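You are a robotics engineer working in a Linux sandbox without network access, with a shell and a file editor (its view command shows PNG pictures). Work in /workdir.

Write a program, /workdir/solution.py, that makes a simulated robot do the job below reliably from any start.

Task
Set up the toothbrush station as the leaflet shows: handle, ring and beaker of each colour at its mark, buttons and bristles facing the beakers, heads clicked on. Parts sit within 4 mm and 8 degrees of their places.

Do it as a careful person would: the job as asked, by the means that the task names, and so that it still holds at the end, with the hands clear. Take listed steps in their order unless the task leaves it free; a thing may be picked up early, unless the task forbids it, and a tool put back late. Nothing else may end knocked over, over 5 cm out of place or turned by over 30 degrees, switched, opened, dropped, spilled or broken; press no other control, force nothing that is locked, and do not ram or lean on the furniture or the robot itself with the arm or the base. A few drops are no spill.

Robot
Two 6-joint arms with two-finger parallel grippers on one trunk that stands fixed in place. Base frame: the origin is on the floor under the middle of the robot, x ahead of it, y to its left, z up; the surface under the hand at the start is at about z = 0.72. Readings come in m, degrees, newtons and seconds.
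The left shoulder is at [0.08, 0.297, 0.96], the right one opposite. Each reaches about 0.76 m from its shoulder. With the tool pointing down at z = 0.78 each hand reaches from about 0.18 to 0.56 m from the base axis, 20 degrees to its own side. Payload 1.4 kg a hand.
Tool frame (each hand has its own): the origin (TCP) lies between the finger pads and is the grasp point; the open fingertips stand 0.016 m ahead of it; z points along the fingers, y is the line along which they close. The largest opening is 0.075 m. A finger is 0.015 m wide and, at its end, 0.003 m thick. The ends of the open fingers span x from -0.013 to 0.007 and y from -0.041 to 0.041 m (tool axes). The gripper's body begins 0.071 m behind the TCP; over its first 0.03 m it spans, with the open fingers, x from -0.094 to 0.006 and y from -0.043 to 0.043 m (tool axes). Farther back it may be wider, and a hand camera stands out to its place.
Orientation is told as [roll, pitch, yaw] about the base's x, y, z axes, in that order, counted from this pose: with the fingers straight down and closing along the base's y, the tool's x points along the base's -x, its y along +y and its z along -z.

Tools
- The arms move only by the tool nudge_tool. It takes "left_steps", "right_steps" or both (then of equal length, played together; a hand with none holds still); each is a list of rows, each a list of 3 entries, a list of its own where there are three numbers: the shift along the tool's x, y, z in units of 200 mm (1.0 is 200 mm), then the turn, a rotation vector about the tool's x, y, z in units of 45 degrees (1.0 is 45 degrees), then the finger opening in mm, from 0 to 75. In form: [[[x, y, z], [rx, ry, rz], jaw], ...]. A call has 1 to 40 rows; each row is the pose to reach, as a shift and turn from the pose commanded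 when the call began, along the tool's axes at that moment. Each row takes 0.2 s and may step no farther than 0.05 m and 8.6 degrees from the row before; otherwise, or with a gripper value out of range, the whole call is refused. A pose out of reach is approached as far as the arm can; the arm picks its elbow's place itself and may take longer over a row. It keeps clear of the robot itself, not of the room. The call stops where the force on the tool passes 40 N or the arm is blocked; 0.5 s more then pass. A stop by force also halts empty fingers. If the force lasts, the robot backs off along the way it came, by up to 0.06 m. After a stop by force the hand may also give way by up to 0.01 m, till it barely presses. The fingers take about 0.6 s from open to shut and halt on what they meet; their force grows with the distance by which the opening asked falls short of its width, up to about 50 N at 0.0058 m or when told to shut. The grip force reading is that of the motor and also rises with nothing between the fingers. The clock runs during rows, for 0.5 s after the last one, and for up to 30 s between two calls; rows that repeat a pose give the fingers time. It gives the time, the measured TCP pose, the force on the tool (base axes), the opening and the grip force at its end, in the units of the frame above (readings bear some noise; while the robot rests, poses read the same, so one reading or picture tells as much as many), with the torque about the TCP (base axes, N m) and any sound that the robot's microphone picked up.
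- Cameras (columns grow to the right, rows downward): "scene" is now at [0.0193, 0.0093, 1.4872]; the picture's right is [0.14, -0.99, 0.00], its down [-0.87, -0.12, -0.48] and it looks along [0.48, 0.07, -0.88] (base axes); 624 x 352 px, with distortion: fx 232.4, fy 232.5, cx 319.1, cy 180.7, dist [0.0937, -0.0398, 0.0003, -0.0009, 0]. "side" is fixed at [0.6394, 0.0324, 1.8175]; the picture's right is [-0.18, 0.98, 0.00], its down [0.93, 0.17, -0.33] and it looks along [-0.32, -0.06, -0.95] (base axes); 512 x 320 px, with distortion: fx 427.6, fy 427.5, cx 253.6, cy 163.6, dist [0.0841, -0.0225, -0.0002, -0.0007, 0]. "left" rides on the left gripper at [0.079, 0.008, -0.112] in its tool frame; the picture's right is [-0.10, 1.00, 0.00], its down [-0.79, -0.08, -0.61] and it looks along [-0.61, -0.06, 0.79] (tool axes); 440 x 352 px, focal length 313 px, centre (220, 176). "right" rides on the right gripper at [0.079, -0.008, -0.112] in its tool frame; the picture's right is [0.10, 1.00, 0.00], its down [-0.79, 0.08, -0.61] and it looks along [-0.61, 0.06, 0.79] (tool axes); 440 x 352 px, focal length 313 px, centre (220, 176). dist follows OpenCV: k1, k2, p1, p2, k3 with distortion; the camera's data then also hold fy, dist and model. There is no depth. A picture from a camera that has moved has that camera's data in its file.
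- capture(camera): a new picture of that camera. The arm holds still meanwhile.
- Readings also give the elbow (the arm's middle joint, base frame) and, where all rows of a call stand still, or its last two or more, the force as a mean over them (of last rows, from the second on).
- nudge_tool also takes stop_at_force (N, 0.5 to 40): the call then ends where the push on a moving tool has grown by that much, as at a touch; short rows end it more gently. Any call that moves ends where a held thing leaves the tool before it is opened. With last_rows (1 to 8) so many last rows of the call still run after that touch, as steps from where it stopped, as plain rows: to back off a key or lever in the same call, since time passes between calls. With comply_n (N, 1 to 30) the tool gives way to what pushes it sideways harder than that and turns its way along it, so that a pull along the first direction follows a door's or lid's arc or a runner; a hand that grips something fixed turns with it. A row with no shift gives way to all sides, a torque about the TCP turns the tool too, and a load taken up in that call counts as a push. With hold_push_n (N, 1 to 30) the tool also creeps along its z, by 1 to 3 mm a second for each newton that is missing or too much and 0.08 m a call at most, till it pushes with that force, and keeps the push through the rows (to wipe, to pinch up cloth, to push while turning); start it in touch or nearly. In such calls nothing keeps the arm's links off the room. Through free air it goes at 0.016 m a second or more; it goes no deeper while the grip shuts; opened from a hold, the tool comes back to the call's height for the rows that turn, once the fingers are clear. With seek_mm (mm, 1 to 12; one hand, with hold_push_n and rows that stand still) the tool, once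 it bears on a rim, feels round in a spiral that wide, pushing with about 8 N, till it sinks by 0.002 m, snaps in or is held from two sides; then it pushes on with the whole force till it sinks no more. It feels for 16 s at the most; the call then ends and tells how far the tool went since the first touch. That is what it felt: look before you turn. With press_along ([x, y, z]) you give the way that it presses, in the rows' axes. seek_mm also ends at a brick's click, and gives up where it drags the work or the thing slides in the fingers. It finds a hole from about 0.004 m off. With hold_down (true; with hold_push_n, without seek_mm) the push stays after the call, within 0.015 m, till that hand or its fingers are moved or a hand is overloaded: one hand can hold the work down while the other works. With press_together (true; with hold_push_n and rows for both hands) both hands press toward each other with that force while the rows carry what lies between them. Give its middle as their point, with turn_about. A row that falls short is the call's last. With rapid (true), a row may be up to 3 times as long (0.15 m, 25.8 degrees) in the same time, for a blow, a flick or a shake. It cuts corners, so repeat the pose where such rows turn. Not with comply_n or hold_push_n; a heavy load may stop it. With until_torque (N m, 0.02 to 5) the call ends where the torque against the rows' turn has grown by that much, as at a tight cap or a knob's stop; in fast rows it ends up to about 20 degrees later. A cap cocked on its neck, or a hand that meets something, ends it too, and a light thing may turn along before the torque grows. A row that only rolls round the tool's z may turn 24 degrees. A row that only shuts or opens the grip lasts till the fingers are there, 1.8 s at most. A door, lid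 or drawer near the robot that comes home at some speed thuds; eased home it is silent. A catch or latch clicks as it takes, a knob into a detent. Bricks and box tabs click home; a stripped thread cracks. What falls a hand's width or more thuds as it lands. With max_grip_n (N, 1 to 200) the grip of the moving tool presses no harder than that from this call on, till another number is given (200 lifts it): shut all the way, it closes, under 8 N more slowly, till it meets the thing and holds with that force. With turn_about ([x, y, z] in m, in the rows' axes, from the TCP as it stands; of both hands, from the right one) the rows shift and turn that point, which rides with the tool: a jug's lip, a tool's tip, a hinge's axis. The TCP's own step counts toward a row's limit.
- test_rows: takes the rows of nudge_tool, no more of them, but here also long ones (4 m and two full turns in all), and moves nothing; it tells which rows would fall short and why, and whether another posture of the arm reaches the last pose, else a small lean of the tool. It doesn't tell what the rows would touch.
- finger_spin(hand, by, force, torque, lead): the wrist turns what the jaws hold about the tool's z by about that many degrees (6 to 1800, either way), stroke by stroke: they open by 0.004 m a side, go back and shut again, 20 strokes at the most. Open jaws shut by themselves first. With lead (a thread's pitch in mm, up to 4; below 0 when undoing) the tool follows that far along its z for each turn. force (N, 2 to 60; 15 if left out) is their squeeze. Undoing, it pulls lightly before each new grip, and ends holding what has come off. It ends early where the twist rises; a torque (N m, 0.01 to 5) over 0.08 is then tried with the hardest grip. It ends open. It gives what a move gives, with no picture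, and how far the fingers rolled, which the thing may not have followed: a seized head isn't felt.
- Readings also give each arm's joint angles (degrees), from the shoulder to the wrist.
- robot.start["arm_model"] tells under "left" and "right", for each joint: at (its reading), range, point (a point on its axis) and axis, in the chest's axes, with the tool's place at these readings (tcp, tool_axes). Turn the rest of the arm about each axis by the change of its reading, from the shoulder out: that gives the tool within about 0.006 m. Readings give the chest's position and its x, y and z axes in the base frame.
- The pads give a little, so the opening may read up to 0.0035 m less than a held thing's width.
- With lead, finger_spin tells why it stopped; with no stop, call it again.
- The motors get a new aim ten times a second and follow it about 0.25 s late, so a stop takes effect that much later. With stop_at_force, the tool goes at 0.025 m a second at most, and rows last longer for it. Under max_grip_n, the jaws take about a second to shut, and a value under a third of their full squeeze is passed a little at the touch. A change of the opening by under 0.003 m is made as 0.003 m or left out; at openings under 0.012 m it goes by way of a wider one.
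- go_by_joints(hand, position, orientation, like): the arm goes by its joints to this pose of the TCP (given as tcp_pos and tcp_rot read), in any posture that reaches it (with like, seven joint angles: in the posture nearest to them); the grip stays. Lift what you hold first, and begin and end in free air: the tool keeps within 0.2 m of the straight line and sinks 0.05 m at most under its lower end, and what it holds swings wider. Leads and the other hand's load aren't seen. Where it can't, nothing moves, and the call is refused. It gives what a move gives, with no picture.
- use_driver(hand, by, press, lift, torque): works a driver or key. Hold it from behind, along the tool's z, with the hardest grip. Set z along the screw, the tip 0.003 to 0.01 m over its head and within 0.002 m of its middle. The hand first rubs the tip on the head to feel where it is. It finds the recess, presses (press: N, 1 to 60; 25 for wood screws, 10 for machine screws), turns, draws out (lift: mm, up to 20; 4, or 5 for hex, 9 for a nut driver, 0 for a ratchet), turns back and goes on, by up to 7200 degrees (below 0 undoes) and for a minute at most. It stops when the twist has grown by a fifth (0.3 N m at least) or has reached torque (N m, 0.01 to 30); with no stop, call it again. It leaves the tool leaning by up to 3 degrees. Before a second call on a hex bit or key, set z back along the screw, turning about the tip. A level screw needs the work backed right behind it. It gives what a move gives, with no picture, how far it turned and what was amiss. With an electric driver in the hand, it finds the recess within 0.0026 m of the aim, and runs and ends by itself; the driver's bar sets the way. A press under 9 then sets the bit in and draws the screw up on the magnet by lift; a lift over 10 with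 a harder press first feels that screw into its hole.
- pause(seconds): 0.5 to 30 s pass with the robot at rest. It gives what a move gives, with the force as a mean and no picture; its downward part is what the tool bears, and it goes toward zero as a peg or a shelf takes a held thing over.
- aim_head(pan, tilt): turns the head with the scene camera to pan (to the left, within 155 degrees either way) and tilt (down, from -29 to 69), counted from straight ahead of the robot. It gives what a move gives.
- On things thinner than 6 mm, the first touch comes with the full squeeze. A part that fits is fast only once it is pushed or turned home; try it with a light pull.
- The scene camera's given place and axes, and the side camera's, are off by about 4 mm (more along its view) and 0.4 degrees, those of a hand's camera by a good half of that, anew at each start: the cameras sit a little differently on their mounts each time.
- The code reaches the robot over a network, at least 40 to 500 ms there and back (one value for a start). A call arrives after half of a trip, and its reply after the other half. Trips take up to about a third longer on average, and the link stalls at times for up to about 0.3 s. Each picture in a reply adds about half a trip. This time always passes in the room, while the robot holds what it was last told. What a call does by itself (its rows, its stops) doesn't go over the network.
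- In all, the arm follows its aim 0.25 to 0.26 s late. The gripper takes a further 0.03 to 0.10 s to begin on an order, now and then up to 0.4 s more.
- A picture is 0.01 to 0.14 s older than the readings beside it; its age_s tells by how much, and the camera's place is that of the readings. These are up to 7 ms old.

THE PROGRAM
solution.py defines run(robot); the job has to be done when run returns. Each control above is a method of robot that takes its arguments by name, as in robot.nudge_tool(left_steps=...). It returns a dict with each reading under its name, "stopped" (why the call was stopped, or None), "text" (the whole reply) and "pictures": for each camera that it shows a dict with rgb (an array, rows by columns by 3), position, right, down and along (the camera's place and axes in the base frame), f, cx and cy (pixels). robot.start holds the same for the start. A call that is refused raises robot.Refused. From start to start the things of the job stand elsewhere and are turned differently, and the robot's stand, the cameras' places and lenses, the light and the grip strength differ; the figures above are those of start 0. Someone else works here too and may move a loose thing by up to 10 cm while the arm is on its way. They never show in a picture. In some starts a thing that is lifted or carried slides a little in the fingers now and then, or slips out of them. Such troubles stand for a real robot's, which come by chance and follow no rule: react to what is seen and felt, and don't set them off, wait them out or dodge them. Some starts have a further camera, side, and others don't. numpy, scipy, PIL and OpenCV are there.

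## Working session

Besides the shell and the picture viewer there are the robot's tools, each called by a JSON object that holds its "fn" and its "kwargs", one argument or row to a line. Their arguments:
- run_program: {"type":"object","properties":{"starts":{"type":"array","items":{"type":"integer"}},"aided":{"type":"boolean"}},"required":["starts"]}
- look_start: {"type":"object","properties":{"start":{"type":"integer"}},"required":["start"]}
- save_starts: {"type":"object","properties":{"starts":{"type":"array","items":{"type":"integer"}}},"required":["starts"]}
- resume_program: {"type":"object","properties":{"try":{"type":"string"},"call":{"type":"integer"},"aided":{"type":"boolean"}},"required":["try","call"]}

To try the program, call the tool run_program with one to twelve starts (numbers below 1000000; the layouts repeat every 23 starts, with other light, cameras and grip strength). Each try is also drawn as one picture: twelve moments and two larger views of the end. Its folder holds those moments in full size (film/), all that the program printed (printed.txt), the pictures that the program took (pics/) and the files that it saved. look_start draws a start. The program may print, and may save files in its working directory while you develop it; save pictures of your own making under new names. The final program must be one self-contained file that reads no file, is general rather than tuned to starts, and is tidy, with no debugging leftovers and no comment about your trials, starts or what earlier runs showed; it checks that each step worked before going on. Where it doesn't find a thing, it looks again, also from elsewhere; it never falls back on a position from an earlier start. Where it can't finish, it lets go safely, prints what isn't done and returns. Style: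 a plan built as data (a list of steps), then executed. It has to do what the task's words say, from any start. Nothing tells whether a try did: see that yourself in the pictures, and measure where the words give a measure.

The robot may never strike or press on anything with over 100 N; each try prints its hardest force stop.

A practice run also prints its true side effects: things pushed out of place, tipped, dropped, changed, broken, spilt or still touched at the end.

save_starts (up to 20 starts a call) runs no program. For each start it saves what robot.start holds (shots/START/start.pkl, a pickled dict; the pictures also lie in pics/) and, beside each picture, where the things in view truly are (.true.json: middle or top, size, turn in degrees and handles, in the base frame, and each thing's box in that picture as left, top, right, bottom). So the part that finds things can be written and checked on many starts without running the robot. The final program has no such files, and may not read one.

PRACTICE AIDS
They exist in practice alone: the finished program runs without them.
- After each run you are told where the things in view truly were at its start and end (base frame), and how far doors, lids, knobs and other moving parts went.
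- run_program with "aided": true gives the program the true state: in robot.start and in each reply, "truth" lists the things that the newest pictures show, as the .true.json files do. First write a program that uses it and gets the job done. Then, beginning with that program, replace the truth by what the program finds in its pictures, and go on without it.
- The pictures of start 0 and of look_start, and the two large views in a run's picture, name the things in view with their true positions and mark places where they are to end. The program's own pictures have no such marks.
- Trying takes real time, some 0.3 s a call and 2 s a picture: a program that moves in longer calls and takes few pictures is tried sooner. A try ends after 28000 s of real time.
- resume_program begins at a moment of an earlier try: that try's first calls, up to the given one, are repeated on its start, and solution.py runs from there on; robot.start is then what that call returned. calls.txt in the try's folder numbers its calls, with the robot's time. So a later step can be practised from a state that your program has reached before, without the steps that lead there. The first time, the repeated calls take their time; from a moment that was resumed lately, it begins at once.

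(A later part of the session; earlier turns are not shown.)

```bash
cd /workdir; ls; wc -l src/*.py; cat src/a_geometry.py src/b_shapes.py
```

```text
anakin.py
anastep.py
dev.py
devlib.py
exp1.py
exp2.py
exp3.py
fitbase.py
joint.py
kin.py
layouts.pkl
mk.sh
patch.py
pics
runs
s.sh
self.pkl
shots
showlog.py
solution.py
src
start0
t1.py
t10.py
t11.py
t12.py
t13.py
t2.py
t3.py
t4.py
t5.py
t6.py
t7.py
t8.py
t9.py
v
view.py
  171 src/a_geometry.py
  165 src/b_shapes.py
  157 src/c_belief.py
  305 src/d_vision.py
  231 src/e_arm.py
  208 src/f_cell.py
  191 src/g_work.py
 1428 total
"""Sets up the toothbrush station with two soft arms.

The arms' readings are several degrees and millimetres off, so the program keeps one Kalman
filter over the arms' errors and the poses of all parts, and feeds it with the outlines that the
two hand cameras see. One hand carries a part while the other watches it from the side.

Lengths are in mm. Poses are 4 x 4 matrices. A small motion is a rotation vector (radians)
followed by a shift. A part's frame has its origin at its foot, z up and -y to its front.
"""
import collections
import contextlib
import copy
import itertools

import cv2
import numpy as np
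from scipy.spatial import ConvexHull
from scipy.spatial.distance import cdist
from scipy.spatial.transform import Rotation

TABLE = 720.
DEG = np.pi / 180
UP = np.array([0., 0., 1.])


# ---------------------------------------------------------------------------- geometry

def unit(vectors):
    return vectors / (np.linalg.norm(vectors, axis=-1, keepdims=True) + 1e-12)


def dot(a, b):
    return (a * b).sum(-1)


def wrap(degrees):
    return (degrees + 180) % 360 - 180


def ramp(value, low, high):
    return np.clip((value - low) / (high - low), 0, 1)


def grid(*ranges):
    """All combinations of the given values, one in each row."""
    return np.stack(np.meshgrid(*ranges, indexing='ij'), -1).reshape(-1, len(ranges)).astype(float)


def frame(position=(0, 0, 0), axes=np.eye(3)):
    position, axes = np.asarray(position, float), np.asarray(axes, float)
    pose = np.zeros(np.broadcast_shapes(position.shape[:-1], axes.shape[:-2]) + (4, 4))
    pose[..., :3, :3], pose[..., :3, 3], pose[..., 3, 3] = axes, position, 1
    return pose


def shift(x=0., y=0., z=0.):
    return frame(np.stack(np.broadcast_arrays(x, y, z), -1))


def rotation(vectors):
    vectors = np.asarray(vectors, float)
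    matrices = Rotation.from_rotvec(vectors.reshape(-1, 3)).as_matrix()
    return matrices.reshape(vectors.shape[:-1] + (3, 3))


def turn(degrees, axis=UP):
    return frame(axes=rotation(np.asarray(degrees, float)[..., None] * DEG * np.asarray(axis)))


def motion(small):
    return frame(small[..., 3:], rotation(small[..., :3]))


def inverse(pose):
    axes = np.swapaxes(pose[..., :3, :3], -1, -2)
    return frame(-(axes @ pose[..., :3, 3:])[..., 0], axes)


def between(start, end):
    """The small motion, in the axes of start, that leads to end."""
    pose = inverse(start) @ end
    return np.r_[Rotation.from_matrix(pose[:3, :3]).as_rotvec(), pose[:3, 3]]


def carry(pose, points):
    return points @ np.swapaxes(pose[..., :3, :3], -1, -2) + pose[..., None, :3, 3]


def adjoint(pose):
    """Turns a small motion in the axes of pose into a twist in the outer axes."""
    axes = pose[:3, :3]
    return np.block([[axes, np.zeros((3, 3))], [np.cross(pose[:3, 3], axes.T).T, axes]])


def heading(pose):
    return np.degrees(np.arctan2(pose[..., 1, 0], pose[..., 0, 0]))


def lean(pose):
    return np.degrees(np.arccos(np.clip(pose[..., 2, 2], -1, 1)))


def upright(pose):
    return frame(pose[:3, 3]) @ turn(heading(pose))


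def sigmas(tilt, yaw, flat, height):
    """Standard deviations of a small motion, from degrees and mm."""
    return np.array([tilt * DEG, tilt * DEG, yaw * DEG, flat, flat, height])


# ---------------------------------------------------------------------------- arm kinematics

FINGERS_DOWN = frame(axes=np.diag([-1., 1., -1.]))
SHOULDER = np.array([60., 300., 960.])
SHOULDER_OFFSET, UPPER_ARM, FOREARM, WRIST_LINK, ELBOW_ZERO = 20., 264., 252.2, 74.2, 13.77
WRIST_IN_TOOL = np.array([[-43.8, 0., -166.2]])
JOINT_RANGES = np.array([[-148, 148], [-88, 118], [ELBOW_ZERO + 10, 175], [-88, 88], [15, 165],
                         [-118, 118]])


def hand_pose(position, yaw, tilt):
    """The tool with its fingers tilted from straight down toward the direction yaw."""
    return frame(position) @ turn(yaw) @ turn(tilt, (0, -1, 0)) @ FINGERS_DOWN


def solve_arm(side, tool):
    """Joint angles, points on the joints' axes and those axes; side is 1 left and -1 right."""
    root = SHOULDER * [1, side, 1]
    wrist = carry(tool, WRIST_IN_TOOL)[..., 0, :]
    out = unit((wrist - root) * [1, 1, 0])
    across = np.cross(UP, out)
    fingers, back = tool[..., :3, 2], -tool[..., :3, 0]
    aside = dot(fingers, across)
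    link = unit(fingers - aside[..., None] * across)
    shoulder, knuckle = root + SHOULDER_OFFSET * out, wrist - WRIST_LINK * link
    far, high = dot(knuckle - shoulder, out), (knuckle - shoulder)[..., 2]
    cosine = (far ** 2 + high ** 2 - UPPER_ARM ** 2 - FOREARM ** 2) / (2 * UPPER_ARM * FOREARM)
    bend = np.arccos(np.clip(cosine, -1, 1)) - np.maximum(cosine - 1, 0) * 2
    pitch = np.arctan2(far, high) - np.arctan2(FOREARM * np.sin(bend),
                                               UPPER_ARM + FOREARM * np.cos(bend))
    total = np.arctan2(dot(link, out), link[..., 2]) % (2 * np.pi)
    hinge = np.cross(link, across)
    roll = np.arctan2(dot(np.cross(back, hinge), fingers), dot(hinge, back))
    elbow = shoulder + UPPER_ARM * (np.sin(pitch)[..., None] * out + np.cos(pitch)[..., None] * UP)
    angles = np.degrees(np.stack([-side * np.arctan2(out[..., 1], out[..., 0]), pitch, bend,
                                  total - pitch - bend, side * np.arcsin(aside), side * roll], -1))
    angles += [0, 0, ELBOW_ZERO, -ELBOW_ZERO, 90, 0]
    points = np.stack(np.broadcast_arrays(root, shoulder, elbow, knuckle, wrist, wrist), -2)
    axes = np.stack(np.broadcast_arrays(-side * UP, across, across, across, side * hinge,
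                                        -side * fingers), -2)
    return angles, points, axes


def joint_slack(side, tool):
    """Degrees left to the nearest joint limit; below zero the pose is out of reach."""
    angles = solve_arm(side, tool)[0]
    return np.minimum(angles - JOINT_RANGES[:, 0], JOINT_RANGES[:, 1] - angles).min(-1)


def gravity_torques(tool, points, axes):
    """Rough torques (N m) of the arm's own weight about its joints."""
    centres = [points[..., 1:3, :].mean(-2), points[..., 2:4, :].mean(-2), points[..., 4, :],
               carry(tool, np.array([[-40., 0., -90.]]))[..., 0, :]]
    torques = np.zeros(points.shape[:-1])
    for first_beyond, centre, mass in zip((2, 3, 4, 6), centres, (.9, 1., .5, .7)):
        moment = dot(np.cross(centre[..., None, :] - points, -9.8e-3 * mass * UP), axes)
        torques[..., :first_beyond] += moment[..., :first_beyond]
    return torques


# ---------------------------------------------------------------------------- shapes

class Solid:
    """A convex piece of one colour; one with a window shows only through that other piece."""

    def __init__(self, colour, points, window=None):
        self.colour, self.window = colour, window
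        self.points = points = np.asarray(points, float)
        hull = ConvexHull(points)
        self.planes = np.unique(hull.equations.round(5), axis=0)
        self.low, self.high = points.min(0), points.max(0)
        self.centre = (self.low + self.high) / 2
        self.radius = np.linalg.norm(points - self.centre, axis=1).max()
        self.inner = points.mean(0)
        face, corner = np.nonzero(hull.neighbors > np.arange(len(hull.neighbors))[:, None])
        normals = hull.equations[np.c_[face, hull.neighbors[face, corner]], :3]
        ends = points[hull.simplices[face[:, None], (corner[:, None] + [1, 2]) % 3]]
        sharp = dot(normals[:, 0], normals[:, 1]) < .9999
        self.edges, self.edge_normals = ends[sharp], normals[sharp]

    def distance(self, points):
        """At most the distance to the surface; below zero inside."""
        return (points @ self.planes[:, :3].T + self.planes[:, 3]).max(-1)

    def entry(self, eye, rays):
        """How far along each ray the piece begins; infinite where the ray misses it."""
        slopes = rays @ self.planes[:, :3].T
        crossings = -(self.planes[:, :3] @ eye + self.planes[:, 3]) / (slopes + 1e-12)
        enter = np.where(slopes < 0, crossings, -np.inf).max(1)
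        leave = np.where(slopes < 0, np.inf, crossings).min(1)
        return np.where((enter < leave) & (enter > 0), enter, np.inf)


def spread_along(edges, counts):
    """Evenly spaced points on line segments, and the segment of each."""
    owner = np.repeat(np.arange(len(edges)), counts)
    share = (np.arange(len(owner)) - (np.cumsum(counts) - counts)[owner] + .5) / counts[owner]
    return edges[owner, 0] + share[:, None] * (edges[owner, 1] - edges[owner, 0]), owner


class Shape:
    """A rigid set of convex pieces, with a cloud of surface points for clearance checks."""

    def __init__(self, solids):
        self.solids = solids
        edges = np.concatenate([solid.edges for solid in solids])
        lengths = np.linalg.norm(edges[:, 1] - edges[:, 0], axis=1)
        cloud = np.r_[edges[:, 0], spread_along(edges, np.ceil(lengths / 3).astype(int))[0]]
        self.cloud = cloud[np.unique(np.round(cloud / 5), axis=0, return_index=True)[1]]
        self.corners = np.concatenate([solid.points for solid in solids])
        self.low, self.high = self.corners.min(0), self.corners.max(0)
        self.centre = (self.low + self.high) / 2


def lathe(levels, x=0., y=0.):
    """Corner points of a round body, from (height, radius) pairs."""
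    angles = (np.arange(32) + .5) * np.pi / 16
    return np.array([(x + r * np.cos(a), y + r * np.sin(a), z) for z, r in levels for a in angles])


def box(xs, ys, zs):
    return grid(xs, ys, zs)


def bevelled(levels):
    """Corner points of a bar with cut corners, from (height, half width, half depth, cut)."""
    return np.array([(sx * (a - dx), sy * (b - dy), z) for z, a, b, cut in levels
                     for sx, sy in grid((-1, 1), (-1, 1)) for dx, dy in ((cut, 0), (0, cut))])


BRUSH_COLOURS = ('blue', 'pink', 'green', 'yellow')
MARK_X = dict(zip(BRUSH_COLOURS, (-111., -37., 37., 111.)), mint=-74., sand=0., orange=74.)
POCKET_Y, RECESS_Y, BLOCK_FRONT = 40., -28., 18.
BASE_HALF = np.array([148., 62.])
PLATE_TOP, BLOCK_TOP, SEAT_Z = 16., 34., 10.
SHOULDER_Z, COLLAR_TOP, SHAFT_TOP = 115.5, 124.5, 143.
RING_HEIGHT = 8.


def base_shape():
    xs = (-BASE_HALF[0], BASE_HALF[0])
    solids = [Solid('white', box(xs, (-BASE_HALF[1], BASE_HALF[1]), (2.5, PLATE_TOP))),
              Solid('white', box(xs, (BLOCK_FRONT, BASE_HALF[1]), (PLATE_TOP, BLOCK_TOP)))]
    film = (BLOCK_TOP - .1, BLOCK_TOP + .05)
    for colour, x in MARK_X.items():
        if colour not in BRUSH_COLOURS:
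            solids.append(Solid('hole', lathe([(z, 13.5) for z in film], x, POCKET_Y)))
            continue
        recess = Solid('hole', lathe([(PLATE_TOP - .1, 25), (PLATE_TOP + .05, 25)], x, RECESS_Y))
        solids += [recess,
                   Solid(colour, lathe([(SEAT_Z, 20), (SEAT_Z + .1, 20)], x, RECESS_Y), recess),
                   Solid(colour, box((x - 12, x + 12), (20.3, 27.3), film)),
                   Solid('hole', box((x - 12.35, x + 12.35), (POCKET_Y - 10.3, POCKET_Y + 10.3), film))]
    return Shape(solids)


def handle_shape(colour):
    button = lathe([(9.5, 5.5), (10.7, 5.5)])[:, [0, 2, 1]] * [1, -1, 1] + [0, 0, 83.6]
    return Shape([Solid(colour, bevelled([(0, 10.8, 8.6, 4.4), (1.5, 11.9, 9.7, 5),
                                          (SHOULDER_Z - 2, 11.9, 9.7, 5), (SHOULDER_Z, 10.5, 8.3, 4.5)])),
                  Solid('white', button),
                  Solid('white', lathe([(SHOULDER_Z, 5.4), (COLLAR_TOP, 5.4)])),
                  Solid(None, lathe([(COLLAR_TOP, 2.2), (SHAFT_TOP, 2.2)]))])


def ring_shape(colour):
    return Shape([Solid(colour, lathe([(0, 8.9), (.6, 9.5), (7.4, 9.5), (RING_HEIGHT, 8.9)]))])


def head_shape(_):
    return Shape([Solid('white', lathe([(0, 7.25), (6, 7.4), (14, 7.1), (24, 5.4), (36, 3.15)])),
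                  Solid('white', lathe([(36, 3.15), (48.6, 2.9)])),
                  Solid('white', box((-5.2, 5.2), (-2, 2), (48.6, 70))),
                  Solid('white', box((-4.5, 4.5), (-11.8, -2), (49.7, 68)))])


def dispenser_shape(colour):
    return Shape([Solid('white', lathe([(0, 13), (32, 13)])),
                  Solid(colour, lathe([(32, 12.7), (83.5, 12.7)])),
                  Solid('white', lathe([(83.5, 13), (87.8, 13), (89.8, 10.9)])),
                  Solid('white', lathe([(89.8, 10.9), (106, 10.9), (108, 8.9)]))])


def timer_shape(_):
    return Shape([Solid('cork', lathe([(0, 13), (5.7, 13)])),
                  Solid('sand', lathe([(7.7, 6.8), (14, 8.45), (26, 7.9), (33.5, 2)])),
                  Solid('cork', lathe([(76.3, 13), (81, 13), (82, 12)]))])


def beaker_shape(colour):
    return Shape([Solid(colour, lathe([(0, 22.6), (1, 23.6), (77, 27.3), (78, 26.3)]))])


def finger_shape(side):
    """A finger in the tool's axes, with its pad at y = 0."""
    tip = [(5.9, 0, 14.7), (5.9, 3, 14.7), (-6.5, -.1, 14.1), (-6.5, 1.5, 14.1)]
    kink = [(4.5, .5, -7.5), (4.5, 7.5, -7.5), (-24.6, .5, -7.5), (-24.6, 6, -7.5)]
    knee = [(6.2, 3, -45), (6.2, 21, -45), (-56.1, 1.6, -45), (-56.1, 17, -45)]
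    root = [(6.6, 24, -53), *box((-72, 9), (4, 24), (-66,))]
    return Shape([Solid(colour, np.array(points) * [1, side, 1]) for colour, points in
                  (('dark', tip + kink), ('dark', kink + knee), (None, knee + root))])


def camera_mount(side):
    along, right = unit(np.array([-.6088, -.060 * side, .791])), np.array([-.098 * side, .9952, 0])
    down = unit(np.cross(along, right))
    return frame((79.5, 7.8 * side, -112), np.c_[np.cross(down, along), down, along])


def palm_shape(side):
    """The gripper's body, its motor, the camera and its stalk, in the tool's axes."""
    camera = carry(camera_mount(side), box((-15, 15), (-15, 15), (-28, -.5)))
    stalk = np.r_[box((70, 85), (-12, 12), (-145, -125)), box((-15,), (-12, 12), (-150, -130))]
    return Shape([Solid(None, box((-94, 7), (-48, 48), (-101, -67))),
                  Solid(None, lathe([(-200, 34), (-101, 34)], -44)),
                  Solid(None, camera), Solid(None, stalk)])


def trunk_solids():
    """The robot's own cross beam, mast and shoulder posts, with the margin that it keeps."""
    return [Solid(None, box((-50, 168), (-440, 440), (780, 872))),
            *(Solid(None, lathe([(800, 62), (top, 62)], x, y))
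              for x, y, top in ((60, 300, 1010), (60, -300, 1010), (0, 0, 1500)))]
```

```bash
cd /workdir; cat src/c_belief.py src/d_vision.py
```

```text
# ---------------------------------------------------------------------------- estimation

class Belief:
    """An error-state Kalman filter over the arms' errors and the poses of all bodies."""

    def __init__(self, size=400):
        self.error, self.covariance = np.zeros(size), np.zeros((size, size))
        self.used, self.members = 0, []

    def claim(self, member, deviations):
        slot = slice(self.used, self.used + len(deviations))
        self.used = slot.stop
        self.covariance[slot, slot] = np.diag(np.square(deviations))
        self.members.append(member)
        return slot

    def fuse(self, sensitivity, information, pull):
        """Takes in a measurement of sensitivity @ error, given in information form."""
        cross = self.covariance @ sensitivity.T
        gain = cross @ np.linalg.inv(np.eye(len(pull)) + information @ sensitivity @ cross)
        self.covariance -= gain @ information @ cross.T
        self.covariance = (self.covariance + self.covariance.T) / 2
        change = gain @ pull
        for member in self.members:
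            member.correct(change[member.slot])


class Body:
    """A rigid body whose pose is estimated relative to a parent (None is the room)."""

    sunk = -np.inf

    def __init__(self, belief, parent, local, deviations, shape=None, name=''):
        self.belief, self.parent, self.local, self.shape, self.name = (belief, parent, local,
                                                                       shape, name)
        self.slot = belief.claim(self, deviations)

    @property
    def pose(self):
        return self.parent.pose @ self.local if self.parent else self.local

    def correct(self, change):
        self.local = self.local @ motion(change)

    def sensitivity(self):
        """How the filter's errors move this body, as twists in the room's axes."""
        twists = self.parent.sensitivity() if self.parent else np.zeros((6, len(self.belief.error)))
        twists[:, self.slot] += adjoint(self.pose)
        return twists

    def against(self, other):
        """How the filter's errors move this body relative to another, in its own axes."""
        twists = self.sensitivity() - (other.sensitivity() if other else 0)
        return adjoint(inverse(self.pose)) @ twists

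    def doubt(self, other):
        sensitivity = self.against(other)
        return sensitivity @ self.belief.covariance @ sensitivity.T

    def loosen(self, deviations, about=(0, 0, 0)):
        """Allows for an unknown motion about a point of the body."""
        spread = adjoint(frame(about)) * deviations
        self.belief.covariance[self.slot, self.slot] += spread @ spread.T

    def attach(self, parent):
        """Lets the body move with another parent from now on."""
        change = np.eye(len(self.belief.error))
        change[self.slot] = self.against(parent)
        self.belief.covariance = change @ self.belief.covariance @ change.T
        self.local = inverse(parent.pose) @ self.pose if parent else self.pose
        self.parent = parent

    def restart(self, parent, local, deviations):
        """Forgets what was known about the body."""
        self.parent, self.local = parent, local
        self.belief.covariance[self.slot], self.belief.covariance[:, self.slot] = 0, 0
        self.loosen(deviations)

    def assume(self, other, pose, deviations):
        """Takes in that the body is at pose; axes with an infinite deviation stay free."""
        information = np.diag(1 / np.square(deviations))
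        self.belief.fuse(self.against(other), information, information @ between(self.pose, pose))


class Tool:
    """Where a hand truly is: its reading, bent by joint offsets, sag and the stand's error."""

    OFFSETS, SAG, STAND, PLAY = slice(0, 6), slice(6, 12), slice(12, 18), slice(18, 24)
    PLAY_SIZE = np.array([.15 * DEG] * 3 + [.7] * 3)
    PLAY_LENGTH = 90.

    def __init__(self, belief, side, reading):
        self.belief, self.side, self.reading, self.parent = belief, side, reading, None
        self.errors = np.zeros(24)
        self.slot = belief.claim(self, np.r_[np.array([1.2, 1.2, 1.2, 2.5, 2.5, 2.5]) * DEG,
                                             np.array([0, .1, .2, 1.2, 1.5, .5]) * DEG,
                                             [1.2 * DEG] * 3, [6.] * 3, self.PLAY_SIZE])
        self.stand = frame(SHOULDER * [1, side, 1])
        self.pose = self.true_pose(reading)

    def true_pose(self, reading):
        _, points, axes = solve_arm(self.side, reading)
        torques = gravity_torques(reading, points, axes)
        bends = self.errors[self.OFFSETS] + self.errors[self.SAG] * torques
        joints = frame(points, rotation(axes * bends[..., None])) @ frame(-points)
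        pose = reading @ motion(self.errors[self.PLAY])
        for joint in reversed(range(6)):
            pose = joints[..., joint, :, :] @ pose
        return self.stand @ motion(self.errors[self.STAND]) @ inverse(self.stand) @ pose

    def reading_for(self, pose):
        """The reading at which the hand truly is at pose."""
        reading = pose
        for _ in range(4):
            reading = reading @ inverse(self.true_pose(reading)) @ pose
        return reading

    def correct(self, change):
        self.errors = self.errors + change
        self.pose = self.true_pose(self.reading)

    def sensitivity(self):
        _, points, axes = solve_arm(self.side, self.reading)
        joints = np.c_[axes, np.cross(points, axes)].T
        twists = np.zeros((6, len(self.belief.error)))
        twists[:, self.slot] = np.c_[joints, joints * gravity_torques(self.reading, points, axes),
                                     adjoint(self.stand), adjoint(self.pose)]
        return twists

    def read(self, reading):
        """Follows a new reading; the part of the error that no model explains fades on the way."""
        way = between(self.reading, reading)
        way = np.linalg.norm(way[3:]) + 200 * np.linalg.norm(way[:3])
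        self.reading = reading
        self.fade(np.exp(-way / self.PLAY_LENGTH))

    def fade(self, kept, size=1.):
        play = slice(self.slot.start + self.PLAY.start, self.slot.stop)
        covariance = self.belief.covariance
        covariance[play] *= kept
        covariance[:, play] *= kept
        covariance[play, play] += np.diag((1 - kept ** 2) * (size * self.PLAY_SIZE) ** 2)
        self.errors[self.PLAY] *= kept
        self.pose = self.true_pose(self.reading)


class Fixture(Body):
    """A body that sits at an exactly known pose on its parent."""

    def __init__(self, belief, parent, local, shape=None, name=''):
        self.belief, self.parent, self.local, self.shape, self.name = (belief, parent, local,
                                                                       shape, name)

    def sensitivity(self):
        return self.parent.sensitivity() if self.parent else np.zeros((6, len(self.belief.error)))


# ---------------------------------------------------------------------------- vision

# hue and its tolerance, the range of saturation, and the range of brightness as a share of white
COLOURS = {
    'blue': (210, 14, .42, 1.1, .12, 2), 'pink': (340, 22, .19, 1.1, .14, 2),
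    'green': (137, 28, .21, 1.1, .12, 2), 'yellow': (49, 7, .45, 1.1, .16, 2),
    'mint': (173, 13, .40, 1.1, .14, 2), 'orange': (26, 7, .62, 1.1, .2, 2),
    'sand': (264, 28, .16, 1.1, .14, 2), 'cork': (32, 9, .28, .68, .22, 2),
    'wood': (35, 10, .27, .66, .25, 2), 'white': (0, 999, -.1, .17, .36, 2),
    'dark': (0, 999, -.1, .45, -.1, .45), 'hole': (0, 999, -.1, .3, -.1, 2),
}
NEUTRAL = ('white', 'dark', 'hole', 'cork')
WHITE = np.array([205., 202., 195.])
LOOK_GAP = 1.6


def likeness(rgb, colour, shade=1.):
    """From 0 to 1, how much white-balanced pixels look like a colour; shade lets darker ones pass."""
    hue, tolerance, pale, vivid, dim, bright = COLOURS[colour]
    hsv = cv2.cvtColor(np.float32(rgb).reshape(-1, 1, 3), cv2.COLOR_RGB2HSV).reshape(rgb.shape)
    tolerance = tolerance * (1 + 1.5 * ramp(hsv[..., 2], .25, .05))
    return (ramp(abs(wrap(hsv[..., 0] - hue)), 1.3 * tolerance, .7 * tolerance)
            * ramp(hsv[..., 1], pale - .05, pale + .05) * ramp(hsv[..., 1], vivid + .05, vivid - .05)
            * ramp(hsv[..., 2] / shade, dim - .05, dim + .05) * ramp(hsv[..., 2], bright + .05, bright - .05))


def pick_pixels(image, pixels, border=cv2.BORDER_CONSTANT):
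    flat = np.float32(pixels).reshape(-1, 2)
    padded = np.zeros((-(-len(flat) // 1024) * 1024 + 1024, 2), np.float32)
    padded[:len(flat)] = flat
    values = cv2.remap(image, padded.reshape(-1, 1024, 2), None, cv2.INTER_LINEAR, borderMode=border)
    return values.reshape((-1,) + image.shape[2:])[:len(flat)].reshape(
        pixels.shape[:-1] + image.shape[2:])


def picture_pose(picture):
    axes = np.array([picture['right'], picture['down'], picture['along']]).T
    return frame(np.array(picture['position']) * 1000, Rotation.from_matrix(axes).as_matrix())


def first_hits(eye, rays, poses):
    """The first piece that each ray meets, its body and its distance; poses maps the bodies."""
    depth = np.full(len(rays), np.inf)
    pieces, owners = np.full(len(rays), None), np.full(len(rays), None)
    for body, pose in poses.items():
        local_eye, local_rays = (eye - pose[:3, 3]) @ pose[:3, :3], rays @ pose[:3, :3]
        for solid in body.shape.solids:
            toward = solid.centre - local_eye
            if solid.window or toward @ toward < solid.radius ** 2:
                continue
            near = np.nonzero(local_rays @ toward > np.sqrt(toward @ toward - solid.radius ** 2))[0]
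            if len(near):
                entry = solid.entry(local_eye, local_rays[near])
                nearer = entry < depth[near]
                hit = near[nearer]
                depth[hit], pieces[hit], owners[hit] = entry[nearer], solid, body
    return pieces, owners, depth


class View:
    """One picture, with the camera body that took it and the bodies that may show in it."""

    def __init__(self, picture, camera, white, bodies):
        rgb = picture['rgb']
        self.focal, self.middle = picture['f'], np.array([picture['cx'], picture['cy']]) - .5
        if 'dist' in picture:
            lens = np.array([[self.focal, 0, self.middle[0]], [0, self.focal, self.middle[1]],
                             [0, 0, 1]])
            rgb = cv2.undistort(rgb, lens, np.array(picture['dist']))
        self.rgb = cv2.GaussianBlur(np.float32(rgb / white), (0, 0), .6)
        self.size = np.array(rgb.shape[1::-1])
        self.camera, self.bodies, self.maps = camera, bodies, {}
        self.open = np.ones(rgb.shape[:2], np.float32)
        for body in bodies:
            if isinstance(body, Fixture) and camera.parent and body.parent is camera.parent:
                for solid in body.shape.solids:
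                    self.paint(self.open, body.pose, solid, 0)

    def frozen(self):
        """This view for use after its camera has moved on."""
        view = copy.copy(self)
        view.camera, view.maps = Fixture(None, None, self.camera.pose), {}
        return view

    def project(self, pose, points):
        seen = carry(inverse(self.camera.pose) @ pose, points)
        return seen[..., :2] / np.maximum(seen[..., 2:], 1) * self.focal + self.middle

    def rays(self, pixels):
        rays = np.c_[(pixels - self.middle) / self.focal, np.ones(len(pixels))]
        return unit(rays) @ self.camera.pose[:3, :3].T

    def within(self, pixels, margin=4):
        return ((pixels > margin) & (pixels < self.size - 1 - margin)).all(-1)

    def cast(self, pixels, body, pose):
        """What each pixel shows, with one body taken to be at the given pose."""
        poses = {**{other: other.pose for other in self.bodies}, body: pose}
        return first_hits(self.camera.pose[:3, 3], self.rays(pixels), poses)

    def contour(self, body, pose, spacing):
        """Points on the pieces' silhouettes, the outward normals there, and their pieces."""
        eye = (inverse(pose) @ self.camera.pose)[:3, 3]
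        found = []
        for solid in body.shape.solids:
            facing = dot(solid.edge_normals, (eye - solid.edges[:, 0])[:, None]) > 0
            edges = solid.edges[facing[:, 0] != facing[:, 1]]
            if solid.colour is None or not len(edges):
                continue
            ends = self.project(pose, edges.reshape(-1, 3)).reshape(-1, 2, 2)
            lengths = np.minimum(np.linalg.norm(ends[:, 1] - ends[:, 0], axis=1), 600) / spacing
            counts = np.diff(np.round(np.r_[0, np.cumsum(lengths)])).astype(int)
            points, owner = spread_along(edges, counts)
            normals = unit(np.cross(edges[:, 1] - edges[:, 0], edges[:, 0] - eye))[owner]
            normals *= np.sign(dot(normals, points - solid.inner))[:, None]
            found.append((points, normals, np.full(len(points), solid)))
        return [np.concatenate(column) for column in zip(*found)]

    def outline(self, body, pose, spacing=3.):
        """The part of the contour that should show in this picture."""
        points, normals, solids = self.contour(body, pose, spacing)
        relative = inverse(self.camera.pose) @ pose
        seen, pixels = carry(relative, points), self.project(pose, points)
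        outward = unit((normals @ relative[:3, :3].T)[:, :2])
        keep = np.nonzero(self.within(pixels) & (seen[:, 2] > 30) & (points[:, 2] > body.sunk))[0]
        probes = np.r_[pixels[keep] - LOOK_GAP * outward[keep], pixels[keep] + LOOK_GAP * outward[keep]]
        pieces, owners, depth = (np.split(a, 2) for a in self.cast(probes, body, pose))
        distance = np.linalg.norm(seen[keep], axis=1)
        shows = np.zeros(len(keep), bool)
        for k, solid in enumerate(solids[keep]):
            inside, outside, own = pieces[0][k], pieces[1][k], owners[1][k] is body
            if solid.window:
                shows[k] = inside is solid.window and outside is solid.window
            elif inside is solid and owners[0][k] is body:
                merges = outside and (outside.colour in (solid.colour, None) if own else
                                      outside.colour == solid.colour not in NEUTRAL)
                shows[k] = not merges and (own or depth[1][k] > distance[k] - 6)
        keep = keep[shows]
        return points[keep], normals[keep], solids[keep], pixels[keep], outward[keep]

    def find_edges(self, solids, pixels, outward, reach):
        """Per outline point: the best colour step, how sure it is, and if the background blends in."""
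        steps = np.arange(-reach - 2.5, reach + 2.6, .5)
        line = pixels[:, None] + steps[:, None] * outward[:, None]
        aside = outward[:, None, ::-1] * [1, -1]
        profile = sum(pick_pixels(self.rgb, line + k * aside, cv2.BORDER_REPLICATE)
                      for k in (-1, 0, 1)) / 3
        colours = np.array([solid.colour for solid in solids])
        alike = np.zeros(profile.shape[:2])
        for colour in set(colours):
            alike[colours == colour] = likeness(profile[colours == colour], colour, .4)
        gloom = ramp(profile.max(-1), .15, .08) * (colours != 'hole')[:, None]
        alike = np.maximum(alike, .7 * gloom)
        inner, outer = profile[:, :-8], profile[:, 8:]
        change = profile[:, 5:-3] - profile[:, 3:-5]
        tinted = ~np.isin(colours, NEUTRAL)[:, None]
        shading = unit(inner) * dot(change, unit(inner))[..., None]
        strength = np.linalg.norm(change - .75 * tinted[..., None] * shading, axis=-1)
        fitting = alike[:, :-8] * (1 - np.where(tinted, .9, .6) * alike[:, 8:])
        holes = colours == 'hole'
        fitting[holes] = (alike[:, 8:] * (change.sum(-1) > 0) * (outer.min(-1) > .4))[holes]
        crests = (strength[:, 1:-1] >= strength[:, :-2]) & (strength[:, 1:-1] > strength[:, 2:])
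        merit = (fitting * strength / (strength + .03))[:, 1:-1] * crests * (strength[:, 1:-1] > .012)
        places = steps[5:-5]
        rows, best = np.arange(len(pixels)), (merit * np.exp(-(places / reach) ** 2)).argmax(1)
        before, at, after = (strength[rows, best + k] for k in range(3))
        offset = places[best] + .25 * np.clip((before - after) / (before - 2 * at + after - 1e-9), -1, 1)
        sure = ramp(merit[rows, best], .03, .35)
        blends = ((alike.min(1) > .5) & ~tinted[:, 0] & ~holes | (gloom[:, :4].mean(1) > .2)) & (sure < .3)
        return pixels + offset[:, None] * outward, sure, blends

    def track(self, body, guess, doubt):
        """Fits the body's outline to the picture, from a small motion guess off its pose.

        Gives the fitted motion, the measurement in information form, the number of outline
        points that should show, and the share of them that lie on an edge.
        """
        home, state = body.pose, np.r_[guess, 0, 0, 0]
        prior = np.zeros((9, 9))
        prior[:6, :6], prior[6:, 6:] = np.linalg.inv(doubt), np.diag([1 / .25 ** 2, 100, 100])
        for reach in (5., 3.5, 2.5, 2.):
            points, normals, solids, pixels, outward = self.outline(body, home @ motion(state[:6]))
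            if len(points) < 8:
                return Fit(state[:6], None, None, len(points), 0.)
            edges, sure, blends = self.find_edges(solids, pixels, outward, reach)
            for _ in range(3):
                pose = home @ motion(state[:6])
                relative = inverse(self.camera.pose) @ pose
                gain = self.focal / carry(relative, points)[:, 2] / np.linalg.norm(
                    (normals @ relative[:3, :3].T)[:, :2], axis=1)
                slopes = np.c_[gain[:, None] * np.c_[np.cross(points, normals), normals],
                               np.ones(len(points)), outward]
                misses = dot(edges - self.project(pose, points), outward) - slopes[:, 6:] @ state[6:]
                weights = sure / (1 + (misses / (reach / 4)) ** 2) ** 2 / (
                    .6 ** 2 * max(1, len(points) / 150))
                information = slopes.T @ (slopes * weights[:, None])
                pull = slopes.T @ (weights * misses) + information @ state
                state = np.linalg.solve(information + prior, pull)
        count = len(points) - .8 * blends.sum()
        share = np.sum((sure > .3) & (abs(misses) < 1)) / count
        folded = information[:6, 6:] @ np.linalg.inv(information[6:, 6:] + prior[6:, 6:])
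        return Fit(state[:6], information[:6, :6] - folded @ information[6:, :6],
                   pull[:6] - folded @ pull[6:], int(count), share)

    def evidence(self, colour, body):
        """A map from -1 to 1 for a colour, zero where the own hand or a known look-alike shows."""
        if (colour, body) not in self.maps:
            evidence = np.float32(2 * likeness(self.rgb, colour) - 1) * self.open
            for other in self.bodies:
                for solid in other.shape.solids if other is not body else ():
                    if solid.colour == colour:
                        self.paint(evidence, other.pose, solid, 0)
            self.maps[colour, body] = cv2.GaussianBlur(evidence, (0, 0), .8)
        return self.maps[colour, body]

    def paint(self, image, pose, solid, value):
        if (carry(inverse(self.camera.pose) @ pose, solid.points)[:, 2] > 15).all():
            corners = np.int32(np.clip(self.project(pose, solid.points), -4000, 4000).round())
            cv2.fillConvexPoly(image, cv2.convexHull(corners), value)

    def scores(self, body, pose, candidates, occluded=True):
        """How well the colours just inside and outside the outline agree at poses near pose."""
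        bodies, self.bodies = self.bodies, self.bodies if occluded else []
        points, normals, solids, _, _ = self.outline(body, pose, 2.)
        self.bodies = bodies
        useful = np.nonzero([solid.colour != 'hole' for solid in solids])[0]
        useful = useful[::max(1, len(useful) // 60)]
        total = np.zeros(len(candidates))
        colours = np.array([solid.colour for solid in solids[useful]])
        for colour in set(colours):
            these = useful[colours == colour]
            distance = np.linalg.norm(carry(pose, points[these]) - self.camera.pose[:3, 3], axis=1)
            gap = normals[these] * np.clip(2.2 * distance / self.focal, 1.5, 4)[:, None]
            inside, outside = (pick_pixels(self.evidence(colour, body),
                                           self.project(candidates, points[these] + sign * gap))
                               for sign in (-1, 1))
            total += np.minimum(inside, (inside - outside) / 2).sum(1)
        return total / max(len(useful), 10)

    def search(self, body, doubt, rounds=3):
        """The small motion, drawn from the doubt, at which the body's colours agree best."""
        random = np.random.default_rng(0)
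        root, home = np.linalg.cholesky(doubt), body.pose
        draws = random.normal(size=(2500, 6)) * 1.4
        for size in .35 * .45 ** np.arange(rounds):
            merit = self.scores(body, home, home @ motion(draws @ root.T))
            merit -= .004 * dot(draws, draws)
            best = draws[np.argsort(-merit)[:12]]
            draws = np.r_[best, np.repeat(best, 50, 0) + random.normal(size=(600, 6)) * size]
        return root @ best[0]

    def promise(self, body, poses):
        """A quick test of many poses: the colour shows within the pieces, and not around them."""
        keys = [solid for solid in body.shape.solids if solid.colour not in (*NEUTRAL, None)]
        keys = keys or [solid for solid in body.shape.solids if solid.colour == 'white'][:1]
        keys = [solid for solid in keys if solid.radius > .8 * max(key.radius for key in keys)]
        merit = np.zeros(len(poses))
        for solid in keys:
            radius, _, height = (solid.high - solid.low) / 2
            centres = carry(poses, solid.centre[None])
            away = unit((centres - self.camera.pose[:3, 3]) * [1, 1, 0])
            axes = np.concatenate([np.cross(away, UP), away, UP + 0 * away], 1)
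            within, beyond = min(.62 * radius, 6.5), 1.25 * radius + 3
            levels = np.linspace(max(-.6 * height, body.sunk + 3 - solid.centre[2]), .7 * height, 3)
            probes = (grid((-within, within), (-.55 * within,), levels),
                      grid((-beyond, beyond), (0,), levels),
                      np.array([(0, beyond, height + 2), (0, -beyond, -height - 2)]))
            inside, beside, ends = (
                pick_pixels(self.evidence(solid.colour, body),
                            self.project(np.eye(4), centres + offsets @ axes)) for offsets in probes)
            inside, beside = inside.mean(1), beside.mean(1)
            merit += np.minimum(inside, (inside - beside) / 2) - .4 * np.maximum(ends, 0).sum(1)
        return merit / len(keys)

    def balance(self, base, pose):
        """Makes the bare top of the base white; gives the factor, or None if too little shows."""
        points = grid(np.linspace(-140, 140, 29), (-57, 4, 10, 56), (PLATE_TOP,))
        points[points[:, 1] > BLOCK_FRONT, 2] = BLOCK_TOP
        pixels = self.project(pose, points)
        pixels = pixels[self.within(pixels)]
        bare = [owner is base and piece.colour == 'white'
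                for piece, owner, _ in zip(*self.cast(pixels, base, pose))]
        if sum(bare) < 15:
            return None
        colours = pick_pixels(self.rgb, pixels[bare])
        white = np.median(colours[colours.min(1) >= np.median(colours.min(1))], 0)
        self.rgb, self.maps = self.rgb / white, {}
        return white


def peaks(poses, merit, most):
    """The best few poses that lie apart from each other, with their merits."""
    merit, found = merit.copy(), []
    while len(found) < most and merit.max(initial=0) > .12:
        found.append((poses[merit.argmax()], merit.max()))
        merit[np.linalg.norm(poses[:, :3] - found[-1][0][:3], axis=1) @ [40, 40, 40, 1] < 25] = -1
    return found


class Fit:
    def __init__(self, small, information, pull, count, share):
        self.small, self.information, self.pull = small, information, pull
        self.count, self.share = count, share
```

```bash
cd /workdir; cat src/e_arm.py
```

```text
# ---------------------------------------------------------------------------- arms

OPEN = 75.
JOINT_FRICTION = np.array([.2, .3, -.28, .18, .24, .22]) * DEG
DITHER = (2.5, -2.2, 1.9, -1.6, 1.3, -1., .7, -.4, 0., 0.)
LINK_RADIUS = 42.
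RACK_TOP = TABLE + 25
CAMERA_DIP = 52.4


class Trouble(Exception):
    """Something did not go as planned."""


def line(start, end, pace):
    """Poses after start up to end, pace mm apart at the most."""
    way = between(start, end)
    count = int(max(np.linalg.norm(way[3:]) / pace, np.linalg.norm(way[:3]) / (pace * .2 * DEG))) + 1
    return list(start @ motion(np.outer(np.arange(1, count + 1) / count, way)))


def link_points(side, tool):
    """Points along the upper arm, the forearm and the wrist."""
    joints = solve_arm(side, tool)[1]
    shares = np.linspace(0, 1, 7)[:, None]
    return np.concatenate([joints[..., k:k + 1, :] * (1 - shares) + joints[..., k + 1:k + 2, :] * shares
                           for k in (1, 2, 3)], -2)


class Arm:
    """One arm with its gripper and camera. Poses given to it are true poses in the room."""

    def __init__(self, cell, name):
        self.cell, self.name, self.side = cell, name, 1 if name == 'left' else -1
        self.mount, start = camera_mount(self.side), cell.robot.start
        self.bias = np.zeros(3)
        self.command = self.reading_in(start)
        self.tool = Tool(cell.belief, self.side, self.command)
        self.camera = Body(cell.belief, self.tool, self.mount, sigmas(.25, .25, 1.4, 3.))
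        self.fingers = [Fixture(cell.belief, self.tool, np.eye(4), finger_shape(side), 'finger')
                        for side in (1, -1)]
        self.palm = Fixture(cell.belief, self.tool, np.eye(4), palm_shape(self.side), 'palm')
        self.white, self.balanced = WHITE, False
        self.trim, self.jaw, self.held = np.zeros(6), OPEN, None
        self.take(start)

    @property
    def pose(self):
        return self.tool.pose

    @property
    def other(self):
        return self.cell.arms[self.cell.arms[0] is self]

    def reading_in(self, reply):
        axes = Rotation.from_euler('xyz', reply[f'{self.name}_tcp_rot'], degrees=True).as_matrix()
        return frame(np.array(reply[f'{self.name}_tcp_pos']) * 1000 + self.bias, axes) @ FINGERS_DOWN

    def take(self, reply):
        self.tool.read(self.reading_in(reply))
        self.width = reply[f'{self.name}_width'] * 1000
        self.force = np.array(reply[f'{self.name}_contact_force'])
        for finger, side in zip(self.fingers, (1, -1)):
            finger.local = shift(0, side * self.width / 2)

    def capture(self):
        picture = self.cell.robot.capture(camera=self.name)['pictures'][self.name]
        reading = picture_pose(picture) @ inverse(self.mount)
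        self.bias += .3 * np.clip(reading[:3, 3] - self.tool.reading[:3, 3], -1, 1)
        self.tool.read(reading)
        return View(picture, self.camera, self.white, self.cell.bodies())

    # -- moving

    def follow(self, commands, jaw=None, **options):
        """Runs through commanded poses, one row each; gives the reply of the last call."""
        self.jaw = self.jaw if jaw is None else float(np.clip(jaw, 0, OPEN))
        for first in range(0, len(commands), 40):
            ways = [between(self.command, pose) for pose in commands[first:first + 40]]
            rows = [[(way[3:] / 200).tolist(), (way[:3] / DEG / 45).tolist(), self.jaw] for way in ways]
            reply = self.cell.call('nudge_tool', **{f'{self.name}_steps': rows}, **options)
            self.command = commands[first + len(rows) - 1]
            if reply['stopped']:
                self.command = self.tool.reading @ motion(self.trim)
                break
        return reply

    def command_for(self, pose):
        return self.tool.reading_for(pose) @ motion(self.trim)

    def move(self, *poses, pace=10., jaw=None, **options):
        """Goes along straight lines through the poses, coming to rest at each."""
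        commands = [self.command]
        for pose in poses:
            legs = line(commands[-1], self.command_for(pose), pace)
            ease = line(([commands[-1]] + legs)[-2], legs[-1], pace / 2.5)
            commands += legs[:-1] + ease + [legs[-1]]
        return self.follow(commands[1:], jaw, **options)

    def shaken(self, command, sizes):
        """The command with all joints turned by so many times their friction's dead band."""
        _, points, axes = solve_arm(self.side, command)
        angles = np.outer(sizes, JOINT_FRICTION)
        joints = frame(points, rotation(axes * angles[..., None])) @ frame(-points)
        for joint in reversed(range(6)):
            command = joints[:, joint] @ command
        return list(command)

    def settle(self, pose, tolerance=1., tries=2):
        """Comes to rest at a nearby pose; a fading dither takes the joints' friction out."""
        for _ in range(tries):
            command = self.command_for(pose)
            self.follow(line(self.command, command, 8) + self.shaken(command, DITHER))
            miss = between(self.pose, pose)
            self.trim += miss * np.clip(np.linalg.norm(miss[3:]) / 2, .5, .9)
            if np.linalg.norm(miss[3:]) < tolerance:
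                break

    def set_jaw(self, jaw, **options):
        self.follow([self.command], jaw, **options)

    # -- keeping clear

    @contextlib.contextmanager
    def imagined(self, pose):
        """Lets the other arm plan as if this hand were at pose."""
        self.tool.pose, before = pose, self.tool.pose
        yield
        self.tool.pose = before

    def clearance(self, poses, jaw, ignore=(), load=None, floor_height=RACK_TOP):
        """For each pose, the gap between the hand (with a load: shape, pose in the hand) and the room."""
        shapes = [(self.palm.shape, np.eye(4))] + [(finger.shape, shift(0, side * jaw / 2))
                                                   for finger, side in zip(self.fingers, (1, -1))]
        shapes += [load] if load else []
        own = (self.palm, *self.fingers, self.held, *ignore)
        cloud = np.concatenate([carry(body.pose, body.shape.cloud)
                                for body in self.cell.bodies() if body not in own])
        links, other_links = link_points(self.side, poses), link_points(-self.side, self.other.pose)
        other_hand = carry(self.other.pose, self.other.palm.shape.cloud[::12])
        gaps = np.minimum.reduce([
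            cdist(links.reshape(-1, 3), points).reshape(len(poses), -1).min(1) - radius
            for points, radius in ((other_links, 2 * LINK_RADIUS + 15), (other_hand, LINK_RADIUS + 15))])
        gaps = np.minimum(gaps, 60.)
        for shape, local in shapes:
            placed = poses @ local
            corners = carry(placed, shape.corners)
            floor = RACK_TOP if shape is self.palm.shape else floor_height
            gaps = np.minimum.reduce([gaps, corners[..., 2].min(1) - floor,
                                      *(3 * solid.distance(corners).min(1) for solid in self.cell.trunk)])
            for k, back in enumerate(inverse(placed)):
                points, joints = carry(back, cloud), carry(back, other_links)
                points = points[((points > shape.low - gaps[k]) & (points < shape.high + gaps[k])).all(1)]
                for solid in shape.solids:
                    gaps[k] = min(gaps[k], solid.distance(points).min(initial=np.inf),
                                  solid.distance(joints).min() - LINK_RADIUS - 15)
        return gaps

    def slack(self, poses):
        return joint_slack(self.side, self.tool.reading_for(poses))

    def route(self, goal, jaw):
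        """The poses to pass on the clearest way to the goal, and by how much it lacks room."""
        start, load = self.pose, (self.held.shape, self.held.local) if self.held else None
        end_gaps = self.clearance(np.array([start, goal]), jaw, load=load)
        inward = unit((SHOULDER * [1, self.side, 0] - goal[:3, 3] - start[:3, 3] +
                       SHOULDER * [1, self.side, 0]) * [1, 1, 0])
        best = None, np.inf
        for height, pull in itertools.product((0, 850, 890, 930, 970, 1010, 1060), (0, 60)):
            raised = [frame(inward * pull + UP * max(0, height - pose[2, 3])) @ pose
                      for pose in (start, goal)]
            stops = [pose for pose, end in zip(raised, (start, goal)) if not np.allclose(pose, end)]
            stops.append(goal)
            poses = np.array([pose for a, b in zip([start] + stops, stops) for pose in line(a, b, 16)])
            if self.slack(poses)[1:].min(initial=9) < min(0, self.slack(start)):
                continue
            wanted = np.minimum.reduce([
                np.minimum(gap + .2 * np.linalg.norm(poses[:, :3, 3] - end[:3, 3], axis=1) - 3, 25)
                for gap, end in zip(end_gaps, (start, goal))])
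            lack = (wanted - self.clearance(poses, jaw, load=load)).max()
            if lack < best[1]:
                best = stops, lack
            if lack <= 0:
                break
        return best

    def travel(self, goal, jaw=None):
        """Goes to a pose in free air, around everything that is known."""
        widest = self.width if self.held else max(self.width, self.jaw if jaw is None else jaw)
        stops, lack = self.route(goal, widest)
        if lack > 8:
            self.other.park()
            stops, lack = self.route(goal, widest)
        if lack > 15:
            raise Trouble(f'the {self.name} hand has no clear way')
        self.move(*stops, pace=22 if self.held else 32, jaw=jaw)
        if np.linalg.norm(between(self.pose, goal)[3:]) > 20:
            self.command = self.tool.reading
            raise Trouble(f'the {self.name} hand fell short of its goal')

    def park(self):
        goal = hand_pose((330, 400 * self.side, 1030), 10 * self.side, 25)
        if self.held:
            goal = frame(goal[:3, 3], self.pose[:3, :3])
        if np.linalg.norm(self.pose[:3, 3] - goal[:3, 3]) > 30:
            self.move(*(self.route(goal, self.width)[0] or [goal]), pace=32)

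    def vantage(self, points, distances, elevations, cost, subjects=(), dip=10.):
        """The hand pose of least cost from which the camera has the points in sight, or None.

        cost takes the camera's bearings, distances and elevations. The points come to lie dip
        degrees off the camera's axis, clear of the fingers; the subjects may hide them.
        """
        bearing, distance, elevation = grid(np.arange(-132, 133, 12), distances, elevations).T
        sight = (turn(bearing) @ turn(elevation, (0, 1, 0)))[:, :3, 0]
        eyes = points.mean(0) - distance[:, None] * sight
        poses = hand_pose((0, 0, 0), bearing, CAMERA_DIP - elevation + dip)
        poses[:, :3, 3] = eyes - poses[:, :3, :3] @ self.mount[:3, 3]
        slack = self.slack(poses)
        costs = np.where(slack > 5, cost(bearing, distance, elevation) + ramp(slack, 20, 0), np.inf)
        own = (self.palm, *self.fingers, *subjects)
        room = {body: body.pose for body in self.cell.bodies() if body not in own}
        links = link_points(-self.side, self.other.pose)
        for k in np.argsort(costs)[:min(250, np.isfinite(costs).sum())]:
            lengths = np.linalg.norm(points - eyes[k], axis=1)
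            hidden = first_hits(eyes[k], unit(points - eyes[k]), room)[2] < lengths
            ray = eyes[k] + np.outer(np.linspace(0, distance[k], 12), sight[k])
            if (hidden.mean() < .2 and cdist(ray, links).min() > LINK_RADIUS
                    and self.clearance(poses[k:k + 1], self.width)[0] > 22):
                return poses[k]
        return None
```

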